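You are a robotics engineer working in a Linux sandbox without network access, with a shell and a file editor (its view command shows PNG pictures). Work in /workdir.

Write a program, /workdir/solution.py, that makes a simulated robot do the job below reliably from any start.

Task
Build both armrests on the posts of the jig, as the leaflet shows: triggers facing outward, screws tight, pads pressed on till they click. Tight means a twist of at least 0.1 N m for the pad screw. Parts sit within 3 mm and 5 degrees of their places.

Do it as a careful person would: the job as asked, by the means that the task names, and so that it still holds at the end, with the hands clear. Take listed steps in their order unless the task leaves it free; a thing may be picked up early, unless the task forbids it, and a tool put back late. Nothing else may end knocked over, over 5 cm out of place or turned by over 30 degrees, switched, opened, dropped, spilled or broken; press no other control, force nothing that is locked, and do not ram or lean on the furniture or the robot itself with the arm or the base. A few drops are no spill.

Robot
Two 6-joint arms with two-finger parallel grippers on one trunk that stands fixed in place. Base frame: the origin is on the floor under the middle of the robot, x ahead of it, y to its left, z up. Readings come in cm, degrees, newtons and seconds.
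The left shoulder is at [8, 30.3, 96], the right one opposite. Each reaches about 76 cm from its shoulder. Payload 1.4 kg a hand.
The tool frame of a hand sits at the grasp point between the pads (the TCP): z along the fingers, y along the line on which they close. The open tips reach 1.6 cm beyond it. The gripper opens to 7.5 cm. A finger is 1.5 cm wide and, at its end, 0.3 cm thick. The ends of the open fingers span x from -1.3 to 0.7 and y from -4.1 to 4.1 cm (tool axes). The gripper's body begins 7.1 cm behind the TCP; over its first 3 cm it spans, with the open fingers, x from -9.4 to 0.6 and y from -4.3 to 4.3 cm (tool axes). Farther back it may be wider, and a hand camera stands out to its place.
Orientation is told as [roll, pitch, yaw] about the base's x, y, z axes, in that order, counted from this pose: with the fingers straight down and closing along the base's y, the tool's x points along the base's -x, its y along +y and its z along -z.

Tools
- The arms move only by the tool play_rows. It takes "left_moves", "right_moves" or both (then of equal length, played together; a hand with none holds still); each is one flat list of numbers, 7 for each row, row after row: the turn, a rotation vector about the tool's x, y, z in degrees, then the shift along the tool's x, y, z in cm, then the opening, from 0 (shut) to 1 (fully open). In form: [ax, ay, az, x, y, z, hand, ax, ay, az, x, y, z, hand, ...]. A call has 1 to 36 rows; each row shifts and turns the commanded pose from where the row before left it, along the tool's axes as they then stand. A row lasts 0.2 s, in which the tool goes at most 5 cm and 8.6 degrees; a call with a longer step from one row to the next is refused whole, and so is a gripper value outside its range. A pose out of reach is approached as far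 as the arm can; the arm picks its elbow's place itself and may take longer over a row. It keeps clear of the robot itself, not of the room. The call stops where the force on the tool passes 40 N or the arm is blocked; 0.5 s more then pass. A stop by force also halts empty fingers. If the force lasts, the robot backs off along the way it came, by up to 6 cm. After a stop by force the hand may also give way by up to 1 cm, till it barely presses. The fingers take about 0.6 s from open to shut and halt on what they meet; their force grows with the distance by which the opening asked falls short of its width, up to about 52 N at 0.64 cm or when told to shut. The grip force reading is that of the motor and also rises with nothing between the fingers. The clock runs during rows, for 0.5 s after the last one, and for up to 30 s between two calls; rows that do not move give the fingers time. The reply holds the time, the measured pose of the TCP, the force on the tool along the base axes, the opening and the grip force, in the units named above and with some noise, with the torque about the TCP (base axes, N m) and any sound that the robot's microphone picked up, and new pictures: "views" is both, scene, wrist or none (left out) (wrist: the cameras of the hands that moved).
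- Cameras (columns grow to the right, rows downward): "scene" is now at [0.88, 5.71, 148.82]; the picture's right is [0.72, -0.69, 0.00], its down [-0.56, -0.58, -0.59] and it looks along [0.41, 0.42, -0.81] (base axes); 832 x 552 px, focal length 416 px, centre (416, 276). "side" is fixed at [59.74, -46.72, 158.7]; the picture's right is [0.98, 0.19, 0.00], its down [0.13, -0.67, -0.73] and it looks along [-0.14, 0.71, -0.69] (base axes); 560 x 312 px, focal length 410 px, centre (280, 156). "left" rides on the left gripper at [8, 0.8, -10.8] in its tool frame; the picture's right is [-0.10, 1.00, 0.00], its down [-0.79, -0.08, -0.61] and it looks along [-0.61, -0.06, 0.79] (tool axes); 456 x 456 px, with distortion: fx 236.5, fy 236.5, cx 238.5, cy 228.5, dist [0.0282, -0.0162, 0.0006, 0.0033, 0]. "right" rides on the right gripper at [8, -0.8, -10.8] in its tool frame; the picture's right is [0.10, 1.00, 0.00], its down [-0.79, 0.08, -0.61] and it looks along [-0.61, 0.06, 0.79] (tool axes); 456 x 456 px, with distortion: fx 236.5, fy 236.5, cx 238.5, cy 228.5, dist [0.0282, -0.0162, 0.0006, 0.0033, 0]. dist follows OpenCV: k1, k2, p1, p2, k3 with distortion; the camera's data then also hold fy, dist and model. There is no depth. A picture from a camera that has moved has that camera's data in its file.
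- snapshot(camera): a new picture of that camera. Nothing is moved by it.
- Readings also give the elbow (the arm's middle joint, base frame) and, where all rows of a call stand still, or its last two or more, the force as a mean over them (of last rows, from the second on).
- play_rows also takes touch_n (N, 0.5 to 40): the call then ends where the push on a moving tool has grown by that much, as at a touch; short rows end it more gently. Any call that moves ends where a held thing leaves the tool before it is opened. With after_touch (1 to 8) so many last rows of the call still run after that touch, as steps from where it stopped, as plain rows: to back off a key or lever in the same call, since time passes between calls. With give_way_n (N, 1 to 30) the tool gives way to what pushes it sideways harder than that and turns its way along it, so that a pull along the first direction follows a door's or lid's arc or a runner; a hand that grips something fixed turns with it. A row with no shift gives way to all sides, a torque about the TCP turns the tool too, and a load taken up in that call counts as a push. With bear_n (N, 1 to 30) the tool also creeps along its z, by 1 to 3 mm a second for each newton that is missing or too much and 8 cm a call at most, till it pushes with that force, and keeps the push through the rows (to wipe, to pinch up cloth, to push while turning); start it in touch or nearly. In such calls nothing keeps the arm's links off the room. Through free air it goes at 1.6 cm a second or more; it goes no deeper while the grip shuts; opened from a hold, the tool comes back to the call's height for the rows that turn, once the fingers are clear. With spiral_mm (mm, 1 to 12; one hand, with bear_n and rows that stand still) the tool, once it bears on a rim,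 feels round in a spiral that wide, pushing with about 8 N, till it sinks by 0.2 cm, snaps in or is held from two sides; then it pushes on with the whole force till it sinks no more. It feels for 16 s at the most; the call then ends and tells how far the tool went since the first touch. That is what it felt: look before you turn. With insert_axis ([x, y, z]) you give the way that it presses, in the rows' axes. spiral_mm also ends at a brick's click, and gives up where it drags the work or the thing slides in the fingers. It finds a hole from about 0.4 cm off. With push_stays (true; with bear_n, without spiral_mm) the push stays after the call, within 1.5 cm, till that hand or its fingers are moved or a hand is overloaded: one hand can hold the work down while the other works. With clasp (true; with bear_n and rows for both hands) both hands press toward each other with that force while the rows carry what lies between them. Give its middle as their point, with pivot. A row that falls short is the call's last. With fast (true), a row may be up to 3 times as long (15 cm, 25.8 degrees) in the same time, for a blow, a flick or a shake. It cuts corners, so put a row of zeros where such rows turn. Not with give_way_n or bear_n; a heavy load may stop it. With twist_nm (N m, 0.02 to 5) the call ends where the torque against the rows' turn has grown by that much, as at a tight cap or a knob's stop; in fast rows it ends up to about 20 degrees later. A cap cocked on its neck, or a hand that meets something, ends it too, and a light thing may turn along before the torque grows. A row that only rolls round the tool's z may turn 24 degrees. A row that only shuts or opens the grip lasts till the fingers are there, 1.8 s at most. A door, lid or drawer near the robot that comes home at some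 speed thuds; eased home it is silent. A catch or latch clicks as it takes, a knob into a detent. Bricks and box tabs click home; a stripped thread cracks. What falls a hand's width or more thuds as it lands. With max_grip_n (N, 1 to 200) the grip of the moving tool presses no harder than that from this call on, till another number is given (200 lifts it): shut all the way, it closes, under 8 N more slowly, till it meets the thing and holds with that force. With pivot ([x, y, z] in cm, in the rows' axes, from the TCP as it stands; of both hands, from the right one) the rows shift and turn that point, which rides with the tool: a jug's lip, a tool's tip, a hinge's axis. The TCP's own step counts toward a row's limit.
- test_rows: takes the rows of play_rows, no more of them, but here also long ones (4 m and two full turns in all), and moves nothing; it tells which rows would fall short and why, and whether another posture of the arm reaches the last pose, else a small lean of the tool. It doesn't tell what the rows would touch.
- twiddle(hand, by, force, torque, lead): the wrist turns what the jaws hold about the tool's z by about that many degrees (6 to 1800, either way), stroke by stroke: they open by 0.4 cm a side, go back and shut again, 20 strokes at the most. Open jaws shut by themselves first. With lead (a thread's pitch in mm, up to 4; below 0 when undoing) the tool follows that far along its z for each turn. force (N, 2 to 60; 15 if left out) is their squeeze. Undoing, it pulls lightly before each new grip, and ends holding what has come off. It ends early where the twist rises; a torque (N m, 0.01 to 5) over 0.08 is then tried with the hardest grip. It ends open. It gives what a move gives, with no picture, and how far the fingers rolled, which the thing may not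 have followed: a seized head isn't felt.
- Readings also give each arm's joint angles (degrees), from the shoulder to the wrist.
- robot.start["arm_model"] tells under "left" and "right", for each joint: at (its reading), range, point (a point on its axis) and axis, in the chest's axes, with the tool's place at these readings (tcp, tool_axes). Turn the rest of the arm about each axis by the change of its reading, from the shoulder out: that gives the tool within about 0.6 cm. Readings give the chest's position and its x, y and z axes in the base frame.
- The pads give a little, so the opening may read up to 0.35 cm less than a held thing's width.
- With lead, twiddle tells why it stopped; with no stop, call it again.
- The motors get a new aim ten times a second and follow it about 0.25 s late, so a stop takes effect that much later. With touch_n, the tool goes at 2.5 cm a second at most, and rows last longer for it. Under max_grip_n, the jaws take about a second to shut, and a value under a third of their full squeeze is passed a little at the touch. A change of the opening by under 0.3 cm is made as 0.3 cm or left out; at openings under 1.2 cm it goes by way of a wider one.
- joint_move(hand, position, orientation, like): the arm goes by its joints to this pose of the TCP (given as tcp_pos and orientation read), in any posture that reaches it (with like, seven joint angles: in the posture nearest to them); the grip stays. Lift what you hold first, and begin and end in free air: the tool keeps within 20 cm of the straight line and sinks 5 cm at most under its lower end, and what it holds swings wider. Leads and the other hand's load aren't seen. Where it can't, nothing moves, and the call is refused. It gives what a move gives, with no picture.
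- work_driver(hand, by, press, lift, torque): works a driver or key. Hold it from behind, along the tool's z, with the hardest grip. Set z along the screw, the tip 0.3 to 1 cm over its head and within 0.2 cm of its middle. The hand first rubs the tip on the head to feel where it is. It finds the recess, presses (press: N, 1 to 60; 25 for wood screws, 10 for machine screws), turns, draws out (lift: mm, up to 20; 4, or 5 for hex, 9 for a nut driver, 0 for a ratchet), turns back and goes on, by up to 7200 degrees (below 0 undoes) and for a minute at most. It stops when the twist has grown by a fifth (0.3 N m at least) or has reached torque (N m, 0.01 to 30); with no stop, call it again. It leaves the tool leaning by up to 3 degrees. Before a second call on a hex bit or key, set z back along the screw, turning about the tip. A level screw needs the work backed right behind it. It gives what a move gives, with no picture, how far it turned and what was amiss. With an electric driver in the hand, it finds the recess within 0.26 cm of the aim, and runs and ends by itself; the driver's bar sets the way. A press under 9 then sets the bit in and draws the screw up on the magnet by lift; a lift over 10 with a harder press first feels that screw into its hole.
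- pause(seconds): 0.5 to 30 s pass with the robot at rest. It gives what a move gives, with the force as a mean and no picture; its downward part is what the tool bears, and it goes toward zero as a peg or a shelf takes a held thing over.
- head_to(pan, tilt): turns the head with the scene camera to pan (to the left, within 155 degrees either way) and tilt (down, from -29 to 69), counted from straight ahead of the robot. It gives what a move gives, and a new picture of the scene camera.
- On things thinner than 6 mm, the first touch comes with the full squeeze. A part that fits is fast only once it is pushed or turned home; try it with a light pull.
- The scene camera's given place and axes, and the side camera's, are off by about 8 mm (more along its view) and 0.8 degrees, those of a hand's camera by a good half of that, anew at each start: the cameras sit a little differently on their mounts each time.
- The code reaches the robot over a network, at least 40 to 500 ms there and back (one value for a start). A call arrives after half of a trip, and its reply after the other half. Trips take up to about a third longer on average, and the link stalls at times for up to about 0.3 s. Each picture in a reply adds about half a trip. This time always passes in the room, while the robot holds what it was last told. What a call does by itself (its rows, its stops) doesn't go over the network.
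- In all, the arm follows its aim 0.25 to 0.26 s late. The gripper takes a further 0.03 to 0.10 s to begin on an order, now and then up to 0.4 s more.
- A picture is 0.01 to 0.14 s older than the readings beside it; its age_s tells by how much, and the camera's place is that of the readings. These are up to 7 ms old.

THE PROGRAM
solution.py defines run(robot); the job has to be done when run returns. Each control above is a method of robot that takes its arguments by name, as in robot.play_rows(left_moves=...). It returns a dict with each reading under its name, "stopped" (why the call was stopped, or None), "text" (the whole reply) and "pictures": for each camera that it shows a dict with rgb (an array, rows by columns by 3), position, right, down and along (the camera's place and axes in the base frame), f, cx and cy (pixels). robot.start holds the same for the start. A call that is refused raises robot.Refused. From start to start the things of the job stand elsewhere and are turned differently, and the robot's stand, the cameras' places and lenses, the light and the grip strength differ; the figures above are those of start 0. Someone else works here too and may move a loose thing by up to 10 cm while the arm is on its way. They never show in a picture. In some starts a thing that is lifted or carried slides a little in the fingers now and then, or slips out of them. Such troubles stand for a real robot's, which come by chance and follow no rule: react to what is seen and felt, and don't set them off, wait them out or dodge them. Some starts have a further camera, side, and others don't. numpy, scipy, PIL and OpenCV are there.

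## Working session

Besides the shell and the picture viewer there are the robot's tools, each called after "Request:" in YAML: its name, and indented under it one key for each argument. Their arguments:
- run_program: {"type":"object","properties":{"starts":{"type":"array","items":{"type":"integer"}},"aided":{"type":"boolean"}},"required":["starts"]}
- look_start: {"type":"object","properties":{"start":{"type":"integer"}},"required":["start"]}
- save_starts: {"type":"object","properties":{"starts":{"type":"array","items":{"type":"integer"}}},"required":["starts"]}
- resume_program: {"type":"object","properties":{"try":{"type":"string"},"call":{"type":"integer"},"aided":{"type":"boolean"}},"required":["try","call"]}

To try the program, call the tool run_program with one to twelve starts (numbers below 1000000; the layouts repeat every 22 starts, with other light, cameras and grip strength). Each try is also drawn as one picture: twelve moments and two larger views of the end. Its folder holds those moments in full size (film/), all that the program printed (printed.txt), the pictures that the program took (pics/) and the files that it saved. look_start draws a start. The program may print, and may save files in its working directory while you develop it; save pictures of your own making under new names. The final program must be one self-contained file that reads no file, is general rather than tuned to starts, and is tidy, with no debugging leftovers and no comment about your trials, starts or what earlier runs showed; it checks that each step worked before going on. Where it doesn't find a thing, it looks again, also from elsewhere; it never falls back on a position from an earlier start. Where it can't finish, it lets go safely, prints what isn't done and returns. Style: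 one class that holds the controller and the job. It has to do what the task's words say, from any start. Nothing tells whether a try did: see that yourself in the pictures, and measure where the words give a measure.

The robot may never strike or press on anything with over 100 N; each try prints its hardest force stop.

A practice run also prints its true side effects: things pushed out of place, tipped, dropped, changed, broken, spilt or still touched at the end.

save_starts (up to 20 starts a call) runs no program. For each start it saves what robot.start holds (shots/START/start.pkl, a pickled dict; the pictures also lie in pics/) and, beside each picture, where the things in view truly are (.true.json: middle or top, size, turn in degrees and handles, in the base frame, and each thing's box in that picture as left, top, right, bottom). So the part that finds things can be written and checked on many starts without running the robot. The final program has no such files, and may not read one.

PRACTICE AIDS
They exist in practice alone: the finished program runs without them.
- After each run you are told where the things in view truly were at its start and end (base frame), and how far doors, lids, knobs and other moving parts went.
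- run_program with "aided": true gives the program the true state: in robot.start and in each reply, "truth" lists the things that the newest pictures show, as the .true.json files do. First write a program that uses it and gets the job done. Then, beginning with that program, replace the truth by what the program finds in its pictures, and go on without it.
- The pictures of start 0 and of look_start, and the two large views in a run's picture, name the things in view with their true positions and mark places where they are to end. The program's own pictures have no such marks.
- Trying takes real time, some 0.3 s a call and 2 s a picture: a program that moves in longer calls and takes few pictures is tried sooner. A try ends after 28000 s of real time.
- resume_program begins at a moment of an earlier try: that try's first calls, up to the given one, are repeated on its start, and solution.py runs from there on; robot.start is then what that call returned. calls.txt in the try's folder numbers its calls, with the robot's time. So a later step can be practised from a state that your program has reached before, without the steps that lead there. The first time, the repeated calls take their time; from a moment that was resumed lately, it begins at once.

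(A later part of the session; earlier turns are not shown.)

View /workdir/v/b.png

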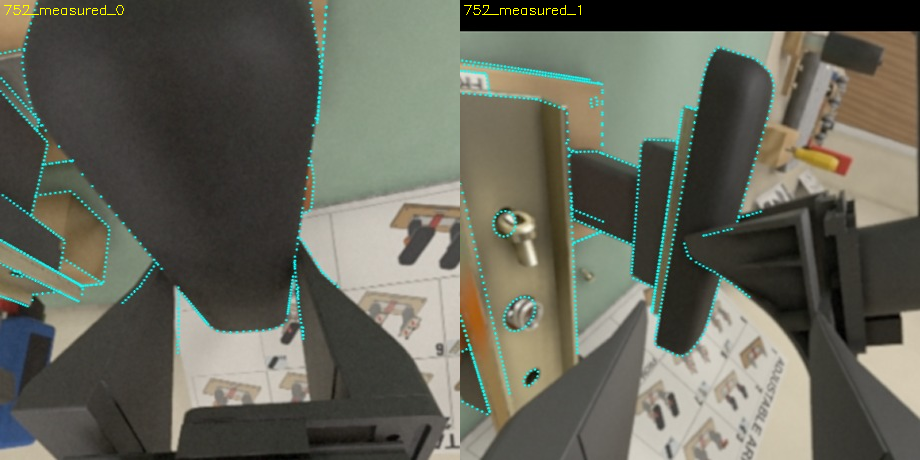

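```bash
cd /workdir && python3 - <<'E'
from ed import *
sub('f_job.py',"loosened(thing.kind, thing.pose, SEAT_DOUBT, thing.pose @ shift(*PARTS[thing.kind].middle))","loosened(thing.kind, thing.usual, SEAT_DOUBT, thing.usual @ shift(*PARTS[thing.kind].middle))")
sub('f_job.py',"""        thing.pose = world(part)
        return part.parent.step""","""        thing.pose = thing.usual = world(part)
        return part.parent.step""")
sub('b3_vision.py',"Record(kind=kind, pose=pose, parent=parent,","Record(kind=kind, pose=pose, usual=pose, parent=parent,")
sub('f_job.py',"""        self.driver.pose, self.holder.pose = map(world, pair)
""","""        self.driver.pose, self.holder.pose = map(world, pair)
        self.holder.usual = self.holder.pose
""")
sub('c_motion.py',"""    def drive(self, arm, path""","""    def lean(self, arm, goal, point, force, rows=5):
        \"\"\"Ease toward a tool pose against whatever is touched, with a force at a point of the tool and a slight tremor.\"\"\"
        q = inverse(arm, goal)
        if joint_room(q) < -3:
            raise Trouble('a pose is out of reach')
        arm.load = self.lead(arm, q, (point, force))
        aims = np.linspace(arm.aim, q - arm.offset + arm.load, rows + 1)
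        aims = [*aims[1:], *[aims[-1]] * 5]
        sizes = [0.75] * (len(aims) - len(TREMOR)) + TREMOR
        return self.play(arm, [aim + (-1) ** k * sizes[k] * WRIST for k, aim in enumerate(aims)])

    def drive(self, arm, path""")
E
cat > x11.py <<'E'
from devb import *
def tr(D): D.note('T',[(t['name'][-5:],t['centre'],t.get('yaw'),t.get('tilt')) for t in D.reply.get('truth',[]) if t['name'] in('arm pad','pad plate','arm column') and t['centre'][2]>80 and t['centre'][1]>0])
def run(robot):
    D=Dev(robot,'/workdir/runs/044_start14/state_stowed.pkl')
    try:
        post=D.posts[0]
        for t in D.things: t.usual=t.pose
        for p in D.posts:
            s=D.seats('column',p)[0];p.parts['column'].pose=p.parts['column'].usual=s.host.pose@s.offset
        plate=post.parts['plate'];v=D.examine(plate.pose[:3,3]+[0,0,1.2],22)
        for k in range(2): D.inspect(plate,v.arm);D.note(plate.pose[:3,3],yaw_of(plate.pose))
        thing=D.find('pad');move=D.choose_move(thing,D.seats('pad',post));arm=move.arm
        D.pick(thing,move);seat=D.seat=move.seat;D.approach(arm,seat);D.checkpoint('padover')
        base=seat.host.pose@seat.offset
        def askew(roll,pitch,ax,ay,h=0): return base@shift(-1.9,7,1.1+h)@rot(Y,roll)@rot(X,-pitch)@shift(1.9+ax,-7+ay,0)@inv(arm.grip)
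        def show(tag): D.measure(arm,seat.host);D.note(tag,to_step(inv(seat.host.pose@seat.offset)@arm.held.pose),D.reply[arm.name+'_wrist_force']);tr(D)
        tip=D.tip(arm);R=base[:3,:3]
        D.line(arm,askew(6,2.5,.4,.3,.9));D.settle(arm,askew(6,2.5,.4,.3),tip,.6,1.1,.08,4,.6);show('over')
        D.lean(arm,askew(6,2.5,.4,.3),tip,R@[0,0,-3.5]);show('down')
        D.lean(arm,askew(6,2.5,.4,0),tip,R@[0,-3,-2]);show('end')
        D.lean(arm,askew(6,0,.4,0),tip,R@[0,-2.5,-3]);show('pitch')
        D.lean(arm,askew(6,0,0,0),tip,R@[-4,0,-3]);show('side')
        D.lean(arm,askew(0,0,0,0,-.5),tip,R@[-3,0,-5]);show('level')
        D.lean(arm,askew(0,0,0,0,-.9),tip,R@[0,0,-6]);show('in')
        D.checkpoint('padin')
    except Exception: D.note(traceback.format_exc()[-500:]);D.checkpoint('fail')
    finally: D.save()
E
```

```text
(no output)
```

Request:
resume_program:
  try: "044_start14"
  call: 604
  aided: true

```text
start 14: the program ran to its end; ended at 1386 s after 39 calls; force stops 0; side effects: ar pad0 is still touched; picture: runs/048_start14/film.png
truly, at the start (base frame, cm): arm column middle [54.2, 31.7, 78.2], turned -125.0 degrees; height trigger middle [42.3, 20.0, 74.8], turned -30.0 degrees; trigger spring middle [31.6, 13.2, 74.9], turned 105.0 degrees; pad plate middle [57.7, 21.4, 74.5], turned -102.0 degrees; arm column middle [57.4, -16.2, 78.2], turned 69.0 degrees; height trigger middle [43.8, -16.8, 74.8], turned 89.0 degrees; trigger spring middle [41.7, -26.1, 74.9], turned -49.0 degrees; pad plate middle [54.7, -25.4, 74.5], turned -86.0 degrees; pad screw middle [66.5, 13.4, 74.4], turned -91.0 degrees; pad screw middle [43.6, 14.0, 74.4], turned 78.0 degrees; arm pad middle [55.8, 49.9, 75.4], turned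 -115.0 degrees; pad screw middle [38.6, -12.0, 74.4], turned -152.0 degrees; arm pad middle [40.0, -36.8, 75.4], turned 82.0 degrees; short gas lift middle [36.6, 76.5, 84.1], turned -90.0 degrees; edge strip middle [54.1, -44.0, 74.4], turned -90.0 degrees; back slat middle [55.6, -49.0, 75.4], turned 0.0 degrees
truly, at the end (base frame, cm): arm column middle [55.6, -5.0, 81.7], turned -91.0 degrees; height trigger middle [55.6, -6.4, 85.1], turned -90.0 degrees; trigger spring middle [55.5, -5.1, 85.8], turned 14.0 degrees; pad plate middle [55.5, 8.8, 86.4], turned -91.0 degrees; arm column middle [55.6, 9.0, 81.7], turned 90.0 degrees; height trigger middle [55.6, 10.3, 85.1], turned 90.0 degrees; pad plate middle [55.7, -5.1, 86.4], turned -90.0 degrees; pad screw middle [66.5, 13.4, 74.4], turned -91.0 degrees; arm pad middle [55.5, 8.8, 87.5], turned -92.0 degrees; pad screw middle [52.7, -4.9, 86.5], turned -85.0 degrees; arm pad middle [40.0, -36.8, 75.4], turned 82.0 degrees; electric cross screwdriver middle [69.9, -13.9, 89.9], turned -89.0 degrees; way bar (green end pushed in: it drives in; red: o middle [69.5, -13.8, 84.8], slid to 0.5 (shut -0.5, open 0.5); electric cross screwdriver shaft middle [70.1, -13.8, 79.5], turned to -4806.1 degrees (shut 0.0, open 360.0); cross screwdriver middle [70.0, -22.3, 84.1], turned -90.0 degrees; leaflet middle [83.1, 18.0, 87.3], turned -82.0 degrees
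truly, parts that move: way bar (green end pushed in: it drives in; red: o slides from -5 (shut) to 5 (open) mm: 5 at the start, 5 to 5 on the way, 5 at the end; electric cross screwdriver shaft turns from 0 (shut) to 360 (open) degrees: 0.6 at the start, -4806.1 to 0.6 on the way, -4806.1 at the end
```

```bash
cd /workdir && ./nt.sh 048 'settle|measured' 200
```

```text
607 inspected [293 0.69 0.00 0.00] [-0.09 0.20 0.31 0.69 -4.00 -0.22]
607 [54 7.99 86] 87.39
608 inspected [293 0.72 0.00 0.00] [-0.02 0.00 -0.07 -0.34 1.30 0.06]
608 [54 7.97 86] 87.46
610 pre-grasp [np.float64(1.0)] [-0.12 -0.13 0.02] [0.09 0.01 0.14 -0.02 -0.36 0.01]
614 gripped [-0.07 0.06 -0.03 0.16 0.40 -0.17] 5.24 38.00
620 CHECKPOINT padover t=1355 real=52
625 over [0.70 0.13 1.98 -3.04 5.99 0.59] [-1.9, -0.5, -1.2]
625 T [('plate', [55.5, 8.9, 86.4], -92.0, 0), ('olumn', [55.6, 9.0, 81.7], 89.0, 0), ('m pad', [55.4, 9.5, 89.5], -92.0, 5)]
628 down [0.73 0.78 0.86 -0.78 5.92 0.52] [0.8, -0.7, 1.6]
628 T [('plate', [55.5, 8.9, 86.5], -92.0, 0), ('olumn', [55.6, 9.0, 81.7], 89.0, 0), ('m pad', [54.8, 9.5, 88.3], -92.0, 3)]
631 end [0.61 -0.03 1.16 -2.51 5.94 0.70] [-6.1, 1.8, -1.7]
631 T [('plate', [55.6, 8.9, 86.4], -92.0, 0), ('olumn', [55.6, 9.0, 81.7], 89.0, 0), ('m pad', [55.6, 9.3, 88.7], -92.0, 4)]
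634 pitch [0.49 0.02 0.80 0.03 5.62 0.22] [-1.7, 0.4, -1.6]
634 T [('plate', [55.6, 8.9, 86.4], -92.0, 0), ('olumn', [55.6, 9.0, 81.7], 89.0, 0), ('m pad', [55.6, 9.2, 88.3], -92.0, 3)]
637 side [0.14 0.10 0.70 0.38 6.74 0.42] [-4.1, 5.0, -0.8]
637 T [('plate', [55.6, 8.8, 86.5], -92.0, 1), ('olumn', [55.6, 9.0, 81.7], 90.0, 1), ('m pad', [55.6, 8.9, 88.1], -92.0, 4)]
640 level [0.13 0.19 0.06 0.44 1.35 1.25] [-1.7, 3.4, 0.8]
640 T [('plate', [55.5, 8.8, 86.5], -91.0, 1), ('olumn', [55.6, 9.0, 81.7], 90.0, 1), ('m pad', [55.5, 8.8, 87.5], -92.0, 2)]
643 in [0.17 0.17 0.05 0.51 1.28 0.91] [-2.3, 0.7, 2.6]
643 T [('plate', [55.5, 8.8, 86.4], -91.0, 1), ('olumn', [55.6, 9.0, 81.7], 90.0, 1), ('m pad', [55.5, 8.8, 87.5], -92.0, 2)]
643 CHECKPOINT padin t=1386 real=127
643 END t=1386 real=127 cpu=14
```

```bash
cd /workdir && cat > x12.py <<'E'
from devb import *
def tr(D): D.note('T',[(t['name'][-5:],t['centre'],t.get('yaw'),t.get('tilt')) for t in D.call('snapshot',camera='right').get('truth',[]) if t['name'] in('arm pad','pad plate','arm column') and t['centre'][2]>80 and t['centre'][1]>0])
def run(robot):
    D=Dev(robot,'/workdir/runs/048_start14/state_padin.pkl')
    try:
        arm=D.arms['left'];seat=D.seat;pad=arm.held
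        D.lean(arm,D.tool(arm),D.tip(arm),[0,0,0]);D.release(arm,[0,0,4]);pad.pose=seat.host.pose@seat.offset;pad.loose=False;tr(D)
        top=apply(pad.pose,[0,0,2.72]);head=np.degrees(np.arctan2(top[1]-30*arm.side,top[0]-6))
        best=[]
        for tilt in range(-30,30,2):
            for h in range(0,360,10):
                g=pinch(top[0],top[1],top[2],h,tilt);q=inverse(arm,g)
                if joint_room(q)>3: best.append((abs(D.lead(arm,q,([.1,0,1.5],[0,0,-30]))[3:]).max()+.1*abs(tilt),h,tilt,g,q))
        c,h,tilt,g,q=min(best,key=first);D.note(c,h,tilt,q,D.lead(arm,q,([.1,0,1.5],[0,0,-30])))
        D.jaws(arm,0,20);D.travel(arm,shift(z=2)@g);D.line(arm,g);D.checkpoint('press')
        for F in range(6,44,3):
            r=D.bear(arm,q,[.1,0,1.5],[0,0,-F][2]*-1);st=r['stopped'];r=D.call('pause',seconds=.5)
            D.note(F,st,apply(D.tool(arm),[.1,0,1.5])-top,r['left_wrist_force'],arm.aim-arm.read)
            if st or D.sounds: break
        tr(D);D.bear(arm,q,[.1,0,1.5],0);D.line(arm,shift(z=4)@g,learn=0);tr(D);D.checkpoint('pressed')
    except Exception: D.note(traceback.format_exc()[-500:]);D.checkpoint('fail')
    finally: D.save()
E
echo "import sys;sys.path.insert(0,'/workdir')
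from x12 import run" > solution.py
```

```text
(no output)
```

Request:
resume_program:
  try: "048_start14"
  call: 643
  aided: true

```text
start 14: the program ran to its end; ended at 1398 s after 5 calls; force stops 0; side effects: none; picture: runs/049_start14/film.png
truly, at the start (base frame, cm): arm column middle [54.2, 31.7, 78.2], turned -125.0 degrees; height trigger middle [42.3, 20.0, 74.8], turned -30.0 degrees; trigger spring middle [31.6, 13.2, 74.9], turned 105.0 degrees; pad plate middle [57.7, 21.4, 74.5], turned -102.0 degrees; arm column middle [57.4, -16.2, 78.2], turned 69.0 degrees; height trigger middle [43.8, -16.8, 74.8], turned 89.0 degrees; trigger spring middle [41.7, -26.1, 74.9], turned -49.0 degrees; pad plate middle [54.7, -25.4, 74.5], turned -86.0 degrees; pad screw middle [66.5, 13.4, 74.4], turned -91.0 degrees; pad screw middle [43.6, 14.0, 74.4], turned 78.0 degrees; arm pad middle [55.8, 49.9, 75.4], turned -115.0 degrees; pad screw middle [38.6, -12.0, 74.4], turned -152.0 degrees; arm pad middle [40.0, -36.8, 75.4], turned 82.0 degrees; short gas lift middle [36.6, 76.5, 84.1], turned -90.0 degrees; edge strip middle [54.1, -44.0, 74.4], turned -90.0 degrees; back slat middle [55.6, -49.0, 75.4], turned 0.0 degrees
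truly, at the end (base frame, cm): arm column middle [55.6, -5.0, 81.7], turned -91.0 degrees; height trigger middle [55.6, -6.4, 85.1], turned -90.0 degrees; trigger spring middle [55.5, -5.1, 85.8], turned 14.0 degrees; pad plate middle [55.5, 8.9, 86.4], turned -92.0 degrees; arm column middle [55.6, 9.0, 81.7], turned 90.0 degrees; height trigger middle [55.6, 10.3, 85.1], turned 90.0 degrees; pad plate middle [55.7, -5.1, 86.4], turned -90.0 degrees; pad screw middle [66.5, 13.4, 74.4], turned -91.0 degrees; arm pad middle [55.5, 8.9, 87.4], turned -92.0 degrees; pad screw middle [52.7, -4.9, 86.5], turned -85.0 degrees; arm pad middle [40.0, -36.8, 75.4], turned 82.0 degrees; electric cross screwdriver middle [69.9, -13.9, 89.9], turned -89.0 degrees; way bar (green end pushed in: it drives in; red: o middle [69.5, -13.8, 84.8], slid to 0.5 (shut -0.5, open 0.5); electric cross screwdriver shaft middle [70.1, -13.8, 79.5], turned to -4806.1 degrees (shut 0.0, open 360.0); cross screwdriver middle [70.0, -22.3, 84.1], turned -90.0 degrees; leaflet middle [83.1, 18.0, 87.3], turned -82.0 degrees
truly, parts that move: way bar (green end pushed in: it drives in; red: o slides from -5 (shut) to 5 (open) mm: 5 at the start, 5 to 5 on the way, 5 at the end; electric cross screwdriver shaft turns from 0 (shut) to 360 (open) degrees: -4806.1 at the start, -4806.1 to -4806.1 on the way, -4806.1 at the end
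```

```bash
cd /workdir && ./nt.sh 049 'settle|measured' 200
```

```text
647 T [('plate', [55.5, 8.9, 86.4], -92.0, 0), ('olumn', [55.6, 9.0, 81.7], 90.0, 0), ('m pad', [55.5, 8.9, 87.4], -92.0, 0)]
647 9.68 330 20 [24 62 28 71 87 -6.57] [0.06 11 6.21 7.68 0.39 -0.00]
648 Traceback (most recent call last):
  File "/workdir/x12.py", line 15, in run
    D.jaws(arm,0,20);D.travel(arm,shift(z=2)@g);D.line(arm,g);D.checkpoint('press')
                     ~~~~~~~~^^^^^^^^^^^^^^^^^^
  File "/tmp/SRC.py", line 1026, in travel
    raise Trouble('a pose is out of reach')
devb.Trouble: a pose is out of reach

648 CHECKPOINT fail t=1398 real=14
648 END t=1398 real=14 cpu=1
```

```bash
cd /workdir && sed -i 's/if joint_room(q)>3: best/if min(joint_room(q),joint_room(inverse(arm,shift(z=2)@g)))>1: best/; s/D.line(arm,shift(z=4)@g,learn=0)/D.line(arm,shift(z=2)@g,learn=0)/' x12.py
```

```text
(no output)
```

Request:
resume_program:
  try: "048_start14"
  call: 643
  aided: true

```text
start 14: the program ran to its end; ended at 1419 s after 23 calls; force stops 0; side effects: none; picture: runs/050_start14/film.png
truly, at the start (base frame, cm): arm column middle [54.2, 31.7, 78.2], turned -125.0 degrees; height trigger middle [42.3, 20.0, 74.8], turned -30.0 degrees; trigger spring middle [31.6, 13.2, 74.9], turned 105.0 degrees; pad plate middle [57.7, 21.4, 74.5], turned -102.0 degrees; arm column middle [57.4, -16.2, 78.2], turned 69.0 degrees; height trigger middle [43.8, -16.8, 74.8], turned 89.0 degrees; trigger spring middle [41.7, -26.1, 74.9], turned -49.0 degrees; pad plate middle [54.7, -25.4, 74.5], turned -86.0 degrees; pad screw middle [66.5, 13.4, 74.4], turned -91.0 degrees; pad screw middle [43.6, 14.0, 74.4], turned 78.0 degrees; arm pad middle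 [55.8, 49.9, 75.4], turned -115.0 degrees; pad screw middle [38.6, -12.0, 74.4], turned -152.0 degrees; arm pad middle [40.0, -36.8, 75.4], turned 82.0 degrees; short gas lift middle [36.6, 76.5, 84.1], turned -90.0 degrees; edge strip middle [54.1, -44.0, 74.4], turned -90.0 degrees; back slat middle [55.6, -49.0, 75.4], turned 0.0 degrees
truly, at the end (base frame, cm): arm column middle [55.6, -5.0, 81.7], turned -91.0 degrees; height trigger middle [55.6, -6.4, 85.1], turned -90.0 degrees; trigger spring middle [55.5, -5.1, 85.8], turned 14.0 degrees; arm column middle [55.6, 8.9, 81.7], turned 90.0 degrees; height trigger middle [55.6, 10.3, 85.1], turned 90.0 degrees; pad plate middle [55.7, -5.1, 86.4], turned -90.0 degrees; pad screw middle [66.5, 13.4, 74.4], turned -91.0 degrees; arm pad middle [55.5, 8.9, 87.3], turned -92.0 degrees; pad screw middle [52.7, -4.9, 86.5], turned -85.0 degrees; arm pad middle [40.0, -36.8, 75.4], turned 82.0 degrees; electric cross screwdriver middle [69.9, -13.9, 89.9], turned -89.0 degrees; way bar (green end pushed in: it drives in; red: o middle [69.5, -13.8, 84.8], slid to 0.5 (shut -0.5, open 0.5); electric cross screwdriver shaft middle [70.1, -13.8, 79.5], turned to -4806.1 degrees (shut 0.0, open 360.0); cross screwdriver middle [70.0, -22.3, 84.1], turned -90.0 degrees; leaflet middle [83.1, 18.0, 87.3], turned -82.0 degrees
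truly, parts that move: way bar (green end pushed in: it drives in; red: o slides from -5 (shut) to 5 (open) mm: 5 at the start, 5 to 5 on the way, 5 at the end; electric cross screwdriver shaft turns from 0 (shut) to 360 (open) degrees: -4806.1 at the start, -4806.1 to -4806.1 on the way, -4806.1 at the end
```

```bash
cd /workdir && ./nt.sh 050 'settle|measured' 200
```

```text
647 T [('olumn', [55.6, 9.0, 81.7], 90.0, 0), ('m pad', [55.5, 8.9, 87.4], -92.0, 0)]
647 11.06 320 22 [23 57 37 65 83 -16] [0.06 11 6.45 8.86 1.26 -0.00]
650 CHECKPOINT press t=1403 real=17
652 6 None [-0.01 -0.06 0.13] [1.8, -0.4, 6.1] [0.34 2.60 0.37 2.20 0.58 0.36]
654 9 None [-0.04 -0.01 0.07] [-1.8, 1.6, 7.1] [0.30 3.37 1.59 2.56 0.59 0.26]
656 12 None [-0.07 0.04 -0.02] [-5.6, 2.2, 10.1] [0.28 4.40 2.23 3.34 0.59 0.30]
658 15 None [-0.09 0.04 -0.10] [2.8, -0.8, 16.2] [0.28 6.12 1.52 5.14 0.71 0.29]
660 18 None [-0.22 0.13 -0.18] [-1.5, 0.1, 15.5] [0.23 6.56 3.39 4.80 0.74 0.29]
661 !! stopped None ['heard: snap']
662 21 None [-0.21 0.18 -0.35] [-3.7, 1.9, 17.4] [0.26 7.37 4.27 5.52 0.70 0.27]
663 T [('olumn', [55.6, 8.9, 81.7], 90.0, 0), ('m pad', [55.5, 8.9, 87.3], -92.0, 0)]
666 T [('olumn', [55.6, 8.9, 81.7], 90.0, 0), ('m pad', [55.5, 8.9, 87.3], -92.0, 0)]
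666 CHECKPOINT pressed t=1418 real=45
666 END t=1418 real=45 cpu=1
```

```bash
cd /workdir && cat > x13.py <<'E'
from devb import *
def run(robot):
    D=Dev(robot,'/workdir/runs/050_start14/state_pressed.pkl')
    try:
        arm=D.arms['left'];seat=D.seat;top=apply(seat.host.pose,[0,0,2.72]);P=[.1,0,1.5]
        for tilt,k in((22,0),(40,0),(40,.5)):
            g=pinch(top[0],top[1],top[2],335,tilt);q=inverse(arm,g);D.note('tilt',tilt,q)
            D.line(arm,shift(z=1.5)@g,learn=0);D.line(arm,g)
            out=unit(np.r_[top[0]-6,top[1]-30,0])
            for F in range(10,44,3):
                lead=D.lead(arm,q,(P,F*(k*out-[0,0,1])));arm.load=lead
                r=D.play(arm,[q-arm.offset+lead]);st=r['stopped'];r=D.call('pause',seconds=.5)
                D.note(F,st,apply(D.tool(arm),P)-top,r['left_wrist_force'],lead)
                if st: break
            D.bear(arm,q,P,0);D.line(arm,shift(z=1.5)@g,learn=0)
        g=pinch(top[0],top[1],top[2],335,30);D.line(arm,shift(z=1.5)@g,learn=0);D.line(arm,g)
        r=D.call('play_rows',left_moves=[0,0,0,0,0,0,0]*25,bear_n=30);D.note(r['stopped'],r['text'][:300],apply(D.tool(arm),P)-top,r['left_wrist_force'],arm.read)
    except Exception: D.note(traceback.format_exc()[-500:]);D.checkpoint('fail')
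    finally: D.save()
E
echo "import sys;sys.path.insert(0,'/workdir')
from x13 import run" > solution.py
```

```text
(no output)
```

Request:
resume_program:
  try: "050_start14"
  call: 666
  aided: true

```text
start 14: the program ran to its end; ended at 1516 s after 69 calls; force stops 0; side effects: ar pad0 is still touched; picture: runs/051_start14/film.png
truly, at the start (base frame, cm): arm column middle [54.2, 31.7, 78.2], turned -125.0 degrees; height trigger middle [42.3, 20.0, 74.8], turned -30.0 degrees; trigger spring middle [31.6, 13.2, 74.9], turned 105.0 degrees; pad plate middle [57.7, 21.4, 74.5], turned -102.0 degrees; arm column middle [57.4, -16.2, 78.2], turned 69.0 degrees; height trigger middle [43.8, -16.8, 74.8], turned 89.0 degrees; trigger spring middle [41.7, -26.1, 74.9], turned -49.0 degrees; pad plate middle [54.7, -25.4, 74.5], turned -86.0 degrees; pad screw middle [66.5, 13.4, 74.4], turned -91.0 degrees; pad screw middle [43.6, 14.0, 74.4], turned 78.0 degrees; arm pad middle [55.8, 49.9, 75.4], turned -115.0 degrees; pad screw middle [38.6, -12.0, 74.4], turned -152.0 degrees; arm pad middle [40.0, -36.8, 75.4], turned 82.0 degrees; short gas lift middle [36.6, 76.5, 84.1], turned -90.0 degrees; edge strip middle [54.1, -44.0, 74.4], turned -90.0 degrees; back slat middle [55.6, -49.0, 75.4], turned 0.0 degrees
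truly, at the end (base frame, cm): arm column middle [55.6, -5.0, 81.7], turned -91.0 degrees; height trigger middle [55.6, -6.4, 85.1], turned -90.0 degrees; trigger spring middle [55.5, -5.1, 85.8], turned 14.0 degrees; arm column middle [55.6, 9.0, 81.7], turned 90.0 degrees; height trigger middle [55.7, 10.2, 85.1], turned 90.0 degrees; pad plate middle [55.7, -5.1, 86.4], turned -90.0 degrees; pad screw middle [66.5, 13.4, 74.4], turned -91.0 degrees; arm pad middle [55.7, 8.8, 87.3], turned -91.0 degrees; pad screw middle [52.7, -4.9, 86.5], turned -85.0 degrees; arm pad middle [40.0, -36.8, 75.4], turned 82.0 degrees; electric cross screwdriver middle [69.9, -13.9, 89.9], turned -89.0 degrees; way bar (green end pushed in: it drives in; red: o middle [69.5, -13.8, 84.8], slid to 0.5 (shut -0.5, open 0.5); electric cross screwdriver shaft middle [70.1, -13.8, 79.5], turned to -4806.1 degrees (shut 0.0, open 360.0); leaflet middle [83.1, 18.0, 87.3], turned -82.0 degrees; cross screwdriver middle [70.0, -22.3, 84.1], turned -90.0 degrees
truly, parts that move: way bar (green end pushed in: it drives in; red: o slides from -5 (shut) to 5 (open) mm: 5 at the start, 5 to 5 on the way, 5 at the end; electric cross screwdriver shaft turns from 0 (shut) to 360 (open) degrees: -4806.1 at the start, -4806.1 to -4806.1 on the way, -4806.1 at the end
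```

```bash
cd /workdir && ./nt.sh 051 'settle|measured' 200
```

```text
666 tilt 22 [24 56 40 62 89 -1.74]
670 10 None [-0.00 0.08 -0.04] [2.8, -1.0, 10.1] [0.04 3.73 2.17 3.09 0.04 -0.00]
672 13 None [-0.07 0.05 -0.15] [0.3, 0.0, 11.5] [0.05 4.85 2.83 4.01 0.06 -0.00]
674 16 None [-0.11 0.08 -0.22] [-1.7, 0.1, 13.7] [0.06 5.97 3.48 4.94 0.07 -0.00]
676 19 None [-0.22 0.12 -0.33] [-4.5, 1.3, 16.1] [0.07 7.09 4.13 5.86 0.09 -0.00]
678 22 None [-0.26 0.13 -0.38] [-1.3, 1.4, 19.5] [0.08 8.21 4.78 6.79 0.10 -0.00]
680 25 None [-0.39 0.19 -0.62] [-1.4, 1.8, 21.9] [0.09 9.33 5.44 7.71 0.11 -0.00]
682 28 None [-0.42 0.21 -0.72] [0.8, -0.9, 27.2] [0.10 10 6.09 8.64 0.13 -0.00]
684 31 None [0.06 -0.04 0.01] [0.2, -0.2, 5.6] [0.11 12 6.74 9.57 0.14 -0.00]
686 34 None [0.04 -0.01 0.02] [-5.5, 2.9, 2.5] [0.12 13 7.39 10 0.15 -0.00]
688 37 None [-0.02 -0.07 -0.02] [-6.4, 2.8, 6.0] [0.13 14 8.05 11 0.17 -0.00]
690 40 None [-0.02 -0.07 -0.11] [-5.4, 1.7, 8.1] [0.14 15 8.70 12 0.18 -0.00]
692 43 None [-0.05 -0.05 -0.18] [-4.6, 1.5, 11.2] [0.15 16 9.35 13 0.19 -0.00]
694 tilt 40 [23 34 84 22 88 -1.44]
698 10 None [-1.39 0.53 0.12] [-3.5, 1.5, 5.0] [0.04 3.74 2.68 7.42 0.12 -0.00]
700 13 None [-1.43 0.54 0.01] [-3.7, 1.6, 7.8] [0.05 4.86 3.48 9.65 0.15 -0.00]
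702 16 None [-1.49 0.60 -0.07] [-4.8, 0.7, 10.3] [0.06 5.98 4.29 12 0.19 -0.00]
704 19 None [-1.59 0.64 -0.19] [-3.1, 1.6, 14.8] [0.07 7.11 5.09 14 0.22 -0.00]
706 22 None [-1.67 0.67 -0.32] [-2.2, 0.8, 18.7] [0.08 8.23 5.89 16 0.26 -0.00]
708 25 None [-1.85 0.77 -0.59] [-1.2, 1.0, 20.3] [0.09 9.35 6.70 19 0.29 -0.00]
712 tilt 40 [23 34 84 22 88 -1.44]
716 10 None [-0.11 -0.02 0.02] [-5.3, 2.6, 12.2] [0.08 3.50 1.66 0.99 0.03 -0.01]
718 13 None [-0.10 0.00 -0.03] [-6.6, 2.8, 14.0] [0.11 4.55 2.15 1.29 0.04 -0.01]
720 16 None [-0.12 -0.01 -0.09] [-6.0, 2.0, 19.5] [0.14 5.60 2.65 1.59 0.05 -0.01]
722 19 None [-0.14 -0.03 -0.17] [-7.1, 3.2, 21.0] [0.16 6.65 3.14 1.89 0.06 -0.02]
724 22 None [-0.15 -0.03 -0.27] [-11.2, 4.7, 23.1] [0.19 7.70 3.64 2.18 0.06 -0.02]
726 25 None [-0.24 0.00 -0.77] [-10.4, 5.0, 25.6] [0.21 8.74 4.14 2.48 0.07 -0.02]
728 28 None [-0.29 0.02 -0.91] [-11.5, 4.6, 27.9] [0.24 9.79 4.63 2.78 0.08 -0.02]
735 None time_s: 1515.5
left_tcp_pos: [58.51, 7.04, 89.97]
left_orientation: [-0.5, -33.0, -24.5]
left_wrist_force: [-12.9, 5.5, 16.5]
left_mean force: [-12.3, 5.47, 13.52]
left_moment: [0.09, 0.16, -0.03]
left_opening: 0.0
left_grasp_force: 39.1
left_joint angles: [23.4, 51.6, 0.0, 51.9, 43.5, 88.9, -0.9]
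l [3.82 -1.62 -0.21] [-12.9, 5.5, 16.5] [23 52 52 44 89 -0.93]
735 END t=1516 real=124 cpu=1
```

```bash
cd /workdir && python3 - <<'E'
import pickle
from devb import *
L=pickle.load(open('runs/051_start14/log.pkl','rb'))
for i in (681,683,684,685,707,709,710,727,729,730,735):
    t=L[i][2]['text'].split('\n');print(i,L[i][0],[x[:200] for x in t if not x.startswith(('left_','right_','chest','head'))],L[i][2]['left_wrist_force'],L[i][2]['stopped'])
E
grep -n "^7[0-3]" runs/051_start14/notes.txt | grep -i stop
```

```text
681 play_rows ['time_s: 1436.5', "left joints allow a turn about the tool's z of: [120.0, -120.0]"] [3.9, -1.6, 26.3] None
683 play_rows ['time_s: 1438.4', "left joints allow a turn about the tool's z of: [120.0, -120.0]"] [-3.5, 1.9, 25.2] None
684 pause ['time_s: 1439.1', 'stops so far: 1', 'stopped (left hand): the arm was blocked (hand on something outside); the commanded pose is now the measured one'] [0.2, -0.2, 5.6] stopped (left hand): the arm was blocked (hand on something outside); the commanded pose is now the measured one
685 play_rows ['time_s: 1439.9', "left joints allow a turn about the tool's z of: [120.0, -120.0]", 'stops so far: 1'] [-3.6, 0.1, 4.3] None
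707 play_rows ['time_s: 1474.9', "left joints allow a turn about the tool's z of: [120.0, -120.0]", 'stops so far: 1'] [-1.3, 0.0, 20.9] None
709 play_rows ['time_s: 1477.2', "left joints allow a turn about the tool's z of: [120.0, -120.0]", 'stops so far: 2', 'stopped in row 1 (left hand): the arm was blocked (hand on something outside); the commanded pose is now the measured one'] [-0.1, -0.2, 5.1] stopped in row 1 (left hand): the arm was blocked (hand on something outside); the commanded pose is now the measured one
710 pause ['time_s: 1478.3', 'stops so far: 2'] [-0.8, 0.2, 3.3] None
727 play_rows ['time_s: 1498.5', "left joints allow a turn about the tool's z of: [120.0, -120.0]", 'stops so far: 2'] [-9.4, 5.3, 28.4] None
729 play_rows ['time_s: 1500.8', "left joints allow a turn about the tool's z of: [120.0, -120.0]", 'stops so far: 3', 'stopped in row 1 (left hand): the arm was blocked (hand on something outside); the commanded pose is now the measured one'] [-0.7, 0.6, 3.3] stopped in row 1 (left hand): the arm was blocked (hand on something outside); the commanded pose is now the measured one
730 pause ['time_s: 1501.9', 'stops so far: 3'] [-1.9, 1.0, 1.2] None
735 play_rows ['time_s: 1515.5', "left joints allow a turn about the tool's z of: [120.0, -120.0]", 'stops so far: 3'] [-12.9, 5.5, 16.5] None
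22:709 !! stopped stopped in row 1 (left hand): the arm was blocked (hand on something outside); the commanded pose is now the measured one []
23:710 28 stopped in row 1 (left hand): the arm was blocked (hand on something outside); the commanded pose is now the measured one [-1.30 0.49 0.17] [-0.8, 0.2, 3.3] [0.10 10 7.50 21 0.33 -0.00]
32:729 !! stopped stopped in row 1 (left hand): the arm was blocked (hand on something outside); the commanded pose is now the measured one []
33:730 31 stopped in row 1 (left hand): the arm was blocked (hand on something outside); the commanded pose is now the measured one [-0.01 -0.14 0.22] [-1.9, 1.0, 1.2] [0.26 11 5.13 3.08 0.09 -0.03]
```

```bash
cd /workdir && cat > t56.py <<'E'
from lay import *
for s in range(22):
    T=truth(s);P=[t for t in T if t['name']=='pad plate'];S=[t for t in T if t['name']=='pad screw']
    out=[]
    for t in S:
        if t['centre'][2]>74.45 or t.get('tilt') not in (77,78,79):
            p=min(P,key=lambda p:norm(np.subtract(p['centre'],t['centre'])))
            out.append((t['centre'],t.get('tilt'),apply(inv(flat(*p['centre'][:2],p['yaw'])),t['centre']).round(1).tolist(),t['yaw']-p['yaw'],p['size'],p.get('tilt')))
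    from collections import Counter
    c=Counter(KIND.get(t['name']) for t in T)
    print(s,[c[k] for k in('column','trigger','spring','plate','screw','pad')],out)
E
python3 t56.py; ls shots | tr '\n' ' '
```

```text
0 [2, 2, 2, 2, 4, 2] []
1 [2, 2, 2, 2, 4, 2] []
2 [2, 2, 2, 2, 4, 2] []
3 [2, 2, 2, 2, 4, 2] []
4 [2, 2, 2, 2, 3, 2] []
5 [2, 2, 2, 2, 4, 2] []
6 [2, 2, 2, 2, 4, 2] []
7 [2, 2, 2, 2, 3, 2] [([57.1, 17.9, 75.1], 115, [1.4, 1.3, 1.1], 138.0, [4.0, 14.0, 1.1], 0)]
8 [2, 2, 2, 2, 4, 2] []
9 [2, 2, 1, 2, 2, 2] []
10 [2, 2, 2, 2, 4, 2] []
11 [2, 2, 2, 2, 4, 2] [([58.6, 17.6, 74.6], 66, [0.4, 3.4, 0.6], 143.0, [4.0, 14.0, 1.1], 0)]
12 [2, 2, 1, 2, 3, 2] [([57.6, -34.8, 74.9], 180, [2.9, -0.8, 0.9], -11.0, [4.0, 14.0, 1.1], 0)]
13 [2, 2, 2, 2, 3, 2] [([36.7, 25.9, 74.7], 78, [-0.6, -5.4, 0.7], -21.0, [4.0, 14.0, 1.1], 0)]
14 [2, 2, 2, 2, 3, 2] []
15 [2, 2, 2, 2, 4, 2] [([46.9, 23.7, 74.7], 78, [0.3, -4.3, 0.7], 167.0, [4.0, 14.0, 1.1], 0)]
16 [2, 2, 2, 2, 4, 2] []
17 [2, 2, 1, 2, 4, 2] [([41.4, 23.1, 75.1], 112, [1.2, 4.7, 1.1], 145.0, [4.0, 14.0, 1.1], 0)]
18 [2, 2, 2, 2, 2, 2] []
19 [2, 2, 2, 2, 4, 2] []
20 [2, 2, 2, 2, 4, 2] []
21 [2, 2, 2, 2, 4, 2] []
0 1 10 11 12 13 14 15 16 17 18 19 2 20 21 3 4 5 6 7 8 9 
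```

```bash
cd /workdir && cat > t57.py <<'E'
from lay import *
ims=[]
for s in (7,11,12,13,14,15,17):
    T=truth(s);P=[t for t in T if t['name']=='pad plate'];S=[t for t in T if t['name']=='pad screw']
    S=[t for t in S if t['centre'][2]>74.45] or [dict(centre=[54.7,-25.4,74.5])]
    st=pickle.load(open(f'shots/{s}/start.pkl','rb'))
    best=None
    for cam,p in st['pictures'].items():
        v=make_view(p,body('block',picture_pose(p)),[]);c=np.array(S[0]['centre']);u=project(v,c);d=apply(inv(world(v.camera)),c)[2]
        if d>0 and (u>10).all() and (u<np.array(p['rgb'].shape[1::-1])-10).all():
            im=overlay(v,[],box=around(v,c,7*v.focal[0]/d),sc=150/(7*v.focal[0]/d),gam=.9);im=cv2.resize(im,(300,300));cv2.putText(im,f'{s} {cam}',(3,15),0,.5,(0,255,255));ims.append(im)
while len(ims)%5: ims.append(ims[0]*0)
cv2.imwrite('v/b.png',np.vstack([np.hstack(ims[k:k+5]) for k in range(0,len(ims),5)]))
E
python3 t57.py
```

```text
(no output)
```

View /workdir/v/b.png

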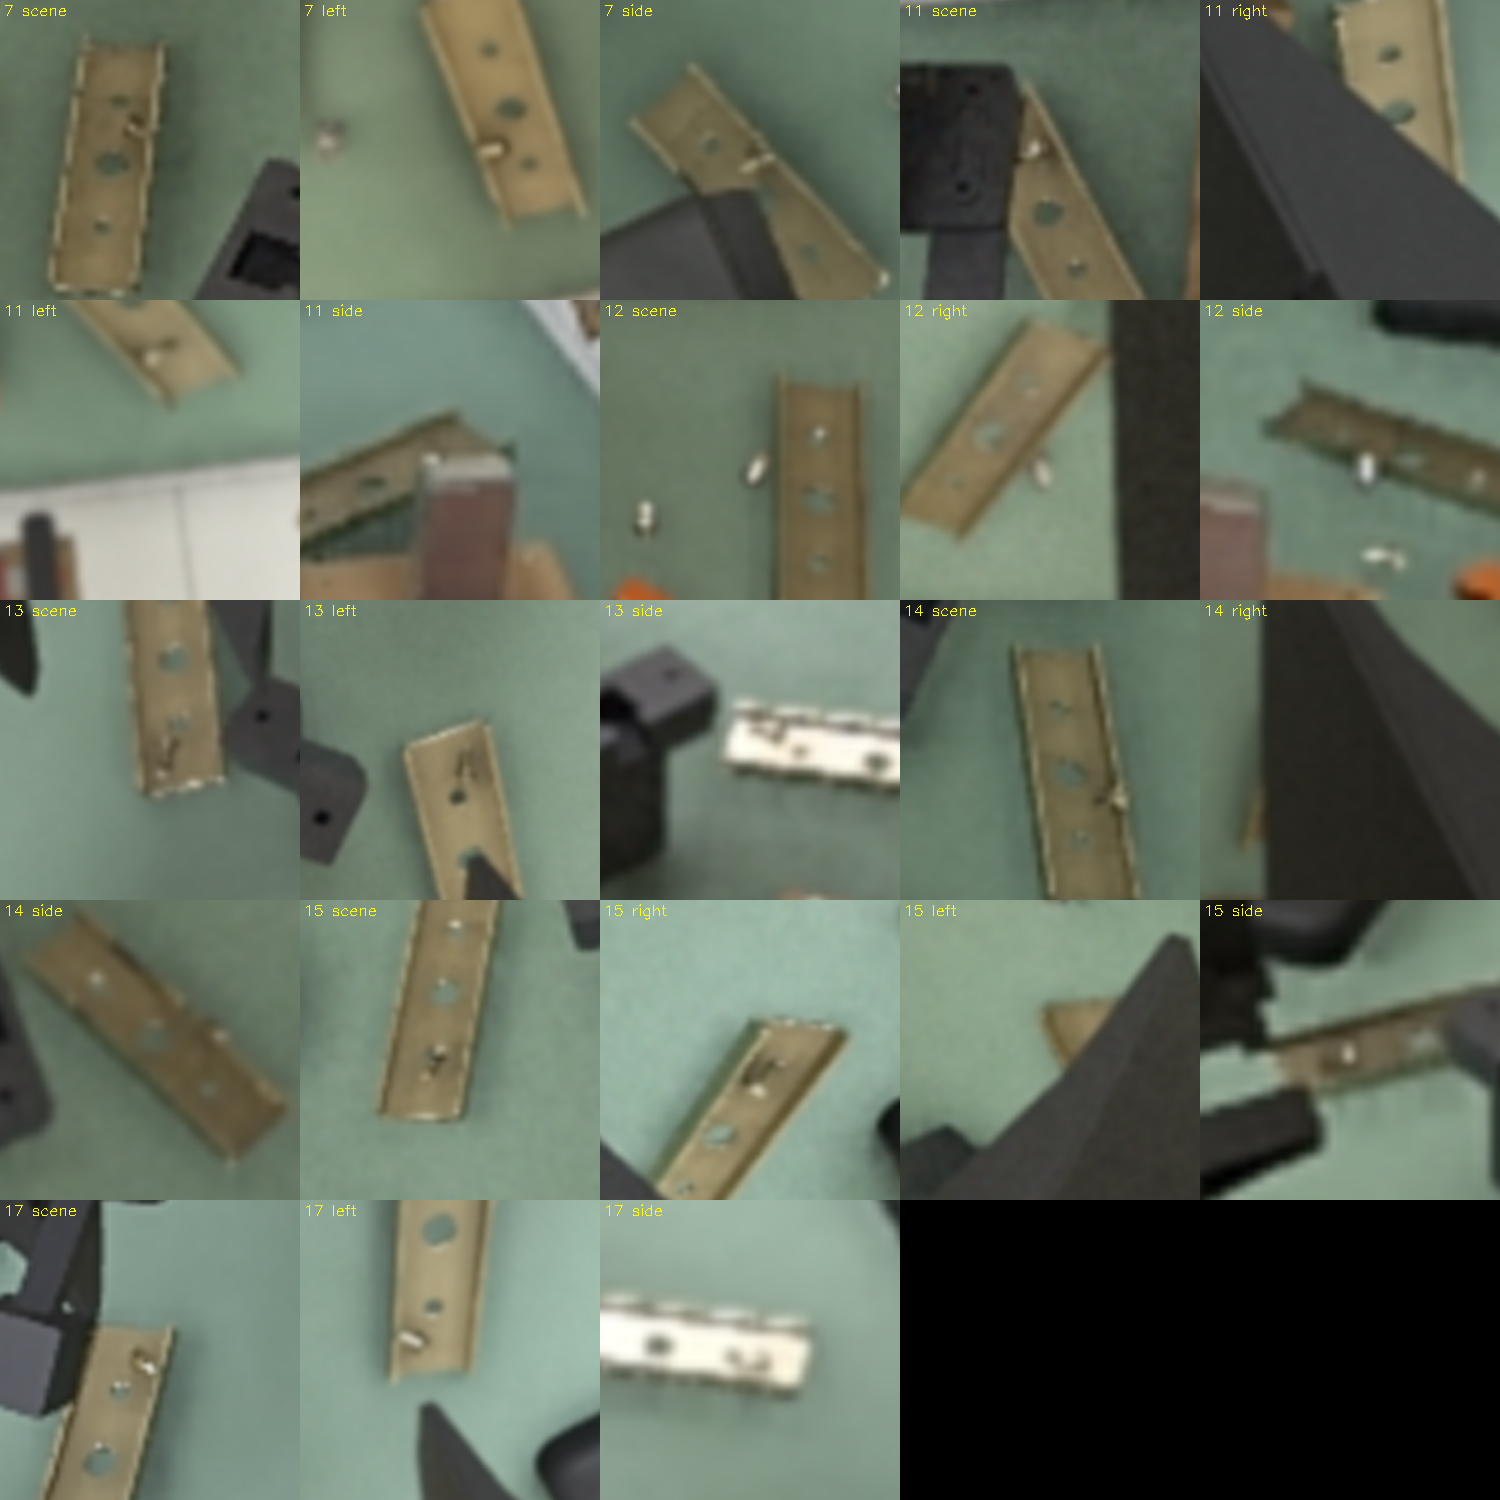

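```bash
cd /workdir && cat > t58.py <<'E'
from lay import *
import sys
ORDER=['column','trigger','spring','plate','screw','pad']
def parts(D):
    out=[]
    for t in D.truth:
        k=KIND.get(t['name'])
        if k in ORDER:
            c=t['centre'];p=flat(c[0],c[1],t['yaw'])
            if k=='screw':
                if c[2]>74.45: continue
                p=p@rot(Z,YS)@RESTS[k][0][0]
            b=body(k,p);b.loose=True;out.append(b)
    return out
YS=float(sys.argv[1]) if len(sys.argv)>1 else 0
def cost(D,t): 
    g=grasp_set(t.kind);return min(D.grasp_costs(a,t,t.pose[None],g,4).min() for a in D.arms.values())
if __name__=='__main__':
  for s in range(22):
    D=scene(s);P=parts(D);base=list(D.things);out=[]
    for t in P:
        i=ORDER.index(t.kind);c=[]
        for j in sorted({0,min(i,1),i}):
            D.things=base+[p for p in P if ORDER.index(p.kind)>=j];assembled(D,ORDER[:min(j,4)]);c.append(cost(D,t))
        if c[-1]>2.5: out.append((t.kind,apply(inv(D.jig.pose),t.pose[:3,3])[:2].round().tolist(),np.round(c,1).tolist()))
    print(s,out)
E
time python3 t58.py; grep -n "screw" t4[0-6].py | grep -i yaw | head -3
```

```text
0 [('plate', [-0.0, -22.0], [inf, inf, inf]), ('screw', [8.0, -9.0], [0.5, inf, inf]), ('pad', [6.0, -38.0], [inf, inf, inf])]
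1 []
2 []
3 [('trigger', [9.0, -3.0], [inf, inf]), ('screw', [2.0, -16.0], [0.2, inf, inf])]
4 [('column', [2.0, -37.0], [inf])]
5 [('screw', [-10.0, -3.0], [inf, inf, inf])]
6 [('screw', [9.0, -1.0], [inf, inf, inf])]
7 []
8 []
9 [('column', [10.0, 8.0], [inf])]
10 [('screw', [13.0, 12.0], [inf, inf, inf])]
11 [('screw', [-9.0, 3.0], [0.8, 0.8, inf])]
12 []
13 [('screw', [-9.0, -0.0], [0.2, 0.7, inf])]
14 [('screw', [11.0, 11.0], [inf, inf, inf])]
15 [('screw', [-7.0, 6.0], [inf, inf, inf])]
16 [('screw', [2.0, -16.0], [inf, inf, inf])]
17 [('column', [4.0, -16.0], [inf])]
18 [('plate', [-0.0, -27.0], [inf, inf, inf])]
19 [('column', [10.0, 6.0], [inf]), ('screw', [1.0, -18.0], [0.4, 3.5, inf]), ('pad', [9.0, 43.0], [inf, inf, inf])]
20 []
21 [('screw', [9.0, 0.0], [1.3, inf, inf]), ('screw', [8.0, 3.0], [inf, inf, inf])]
t42.py:5:    if T: print(i,L[i][0],[(t['name'][4:],t['centre'],t['yaw'],t['tilt'],t['size']) for t in T if t['name']=='pad screw'],[(t['centre'],t['yaw'],t['tilt']) for t in T if t['name']=='pad plate'])
real	0m18.650s
user	0m17.736s
sys	0m0.150s
```

```bash
cd /workdir && cat > t59.py <<'E'
from off2 import *
D=load('runs/030_start14/state_plate1.pkl')
for t in D.things:
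    if t.loose: print(t.kind,t.pose[:3,3],yaw_of(t.pose).round())
E
python3 t59.py; cat > t60.py <<'E'
from t58 import *
im=[]
for s in range(22):
    D=scene(s);P=parts(D);sc=4.2;c=np.full((300,470,3),255,np.uint8)
    def px(p): return np.c_[235-(p[:,1]-D.jig.pose[1,3])*sc,290-(p[:,0]-(D.jig.pose[0,3]-38))*sc].round().astype(np.int32)
    for a in D.arms.values():
        for r in (50,60,70): cv2.circle(c,tuple(map(int,px(np.array([[6,30*a.side]]))[0])),int(r*sc),(230,200,200) if a.side>0 else (200,200,230))
    base=list(D.things)
    for t in [D.jig,D.holder,D.driver]+P:
        col=(150,150,150)
        if t in P:
            i=ORDER.index(t.kind);D.things=base+[p for p in P if ORDER.index(p.kind)>=i];assembled(D,ORDER[:min(i,4)]);col=(0,0,255) if cost(D,t)>9 else (0,130,0)
        for b in BOXES[t.kind]: cv2.polylines(c,[cv2.convexHull(px(apply(t.pose,box_beads([b])[:,:3])))],True,col)
    cv2.putText(c,str(s),(3,15),0,.6,(0,0,0));c[:,-1]=0;c[-1]=0
    if s not in(1,2,7,8,12,20): im.append(c)
cv2.imwrite('v/b.png',np.vstack([np.hstack(im[k:k+4]) for k in range(0,16,4)]))
E
python3 t60.py
```

```text
pad [54.21 48.94 74.  ] 65.0
pad [ 38.67 -37.66  74.01] 82.0
screw [42.04 13.04 74.48] -151.0
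screw [ 37.55 -12.58  74.48] 69.0
screw [65.89 12.63 74.48] 33.0
spring [75.61 -4.16 74.  ] -12.0
spring [69.91 36.44 74.  ] -4.0
spring [ 66.61 -49.56  74.  ] 5.0
spring [ 41.71 -49.86  74.  ] -6.0
spring [ 61.81 -50.56  74.  ] -12.0
```

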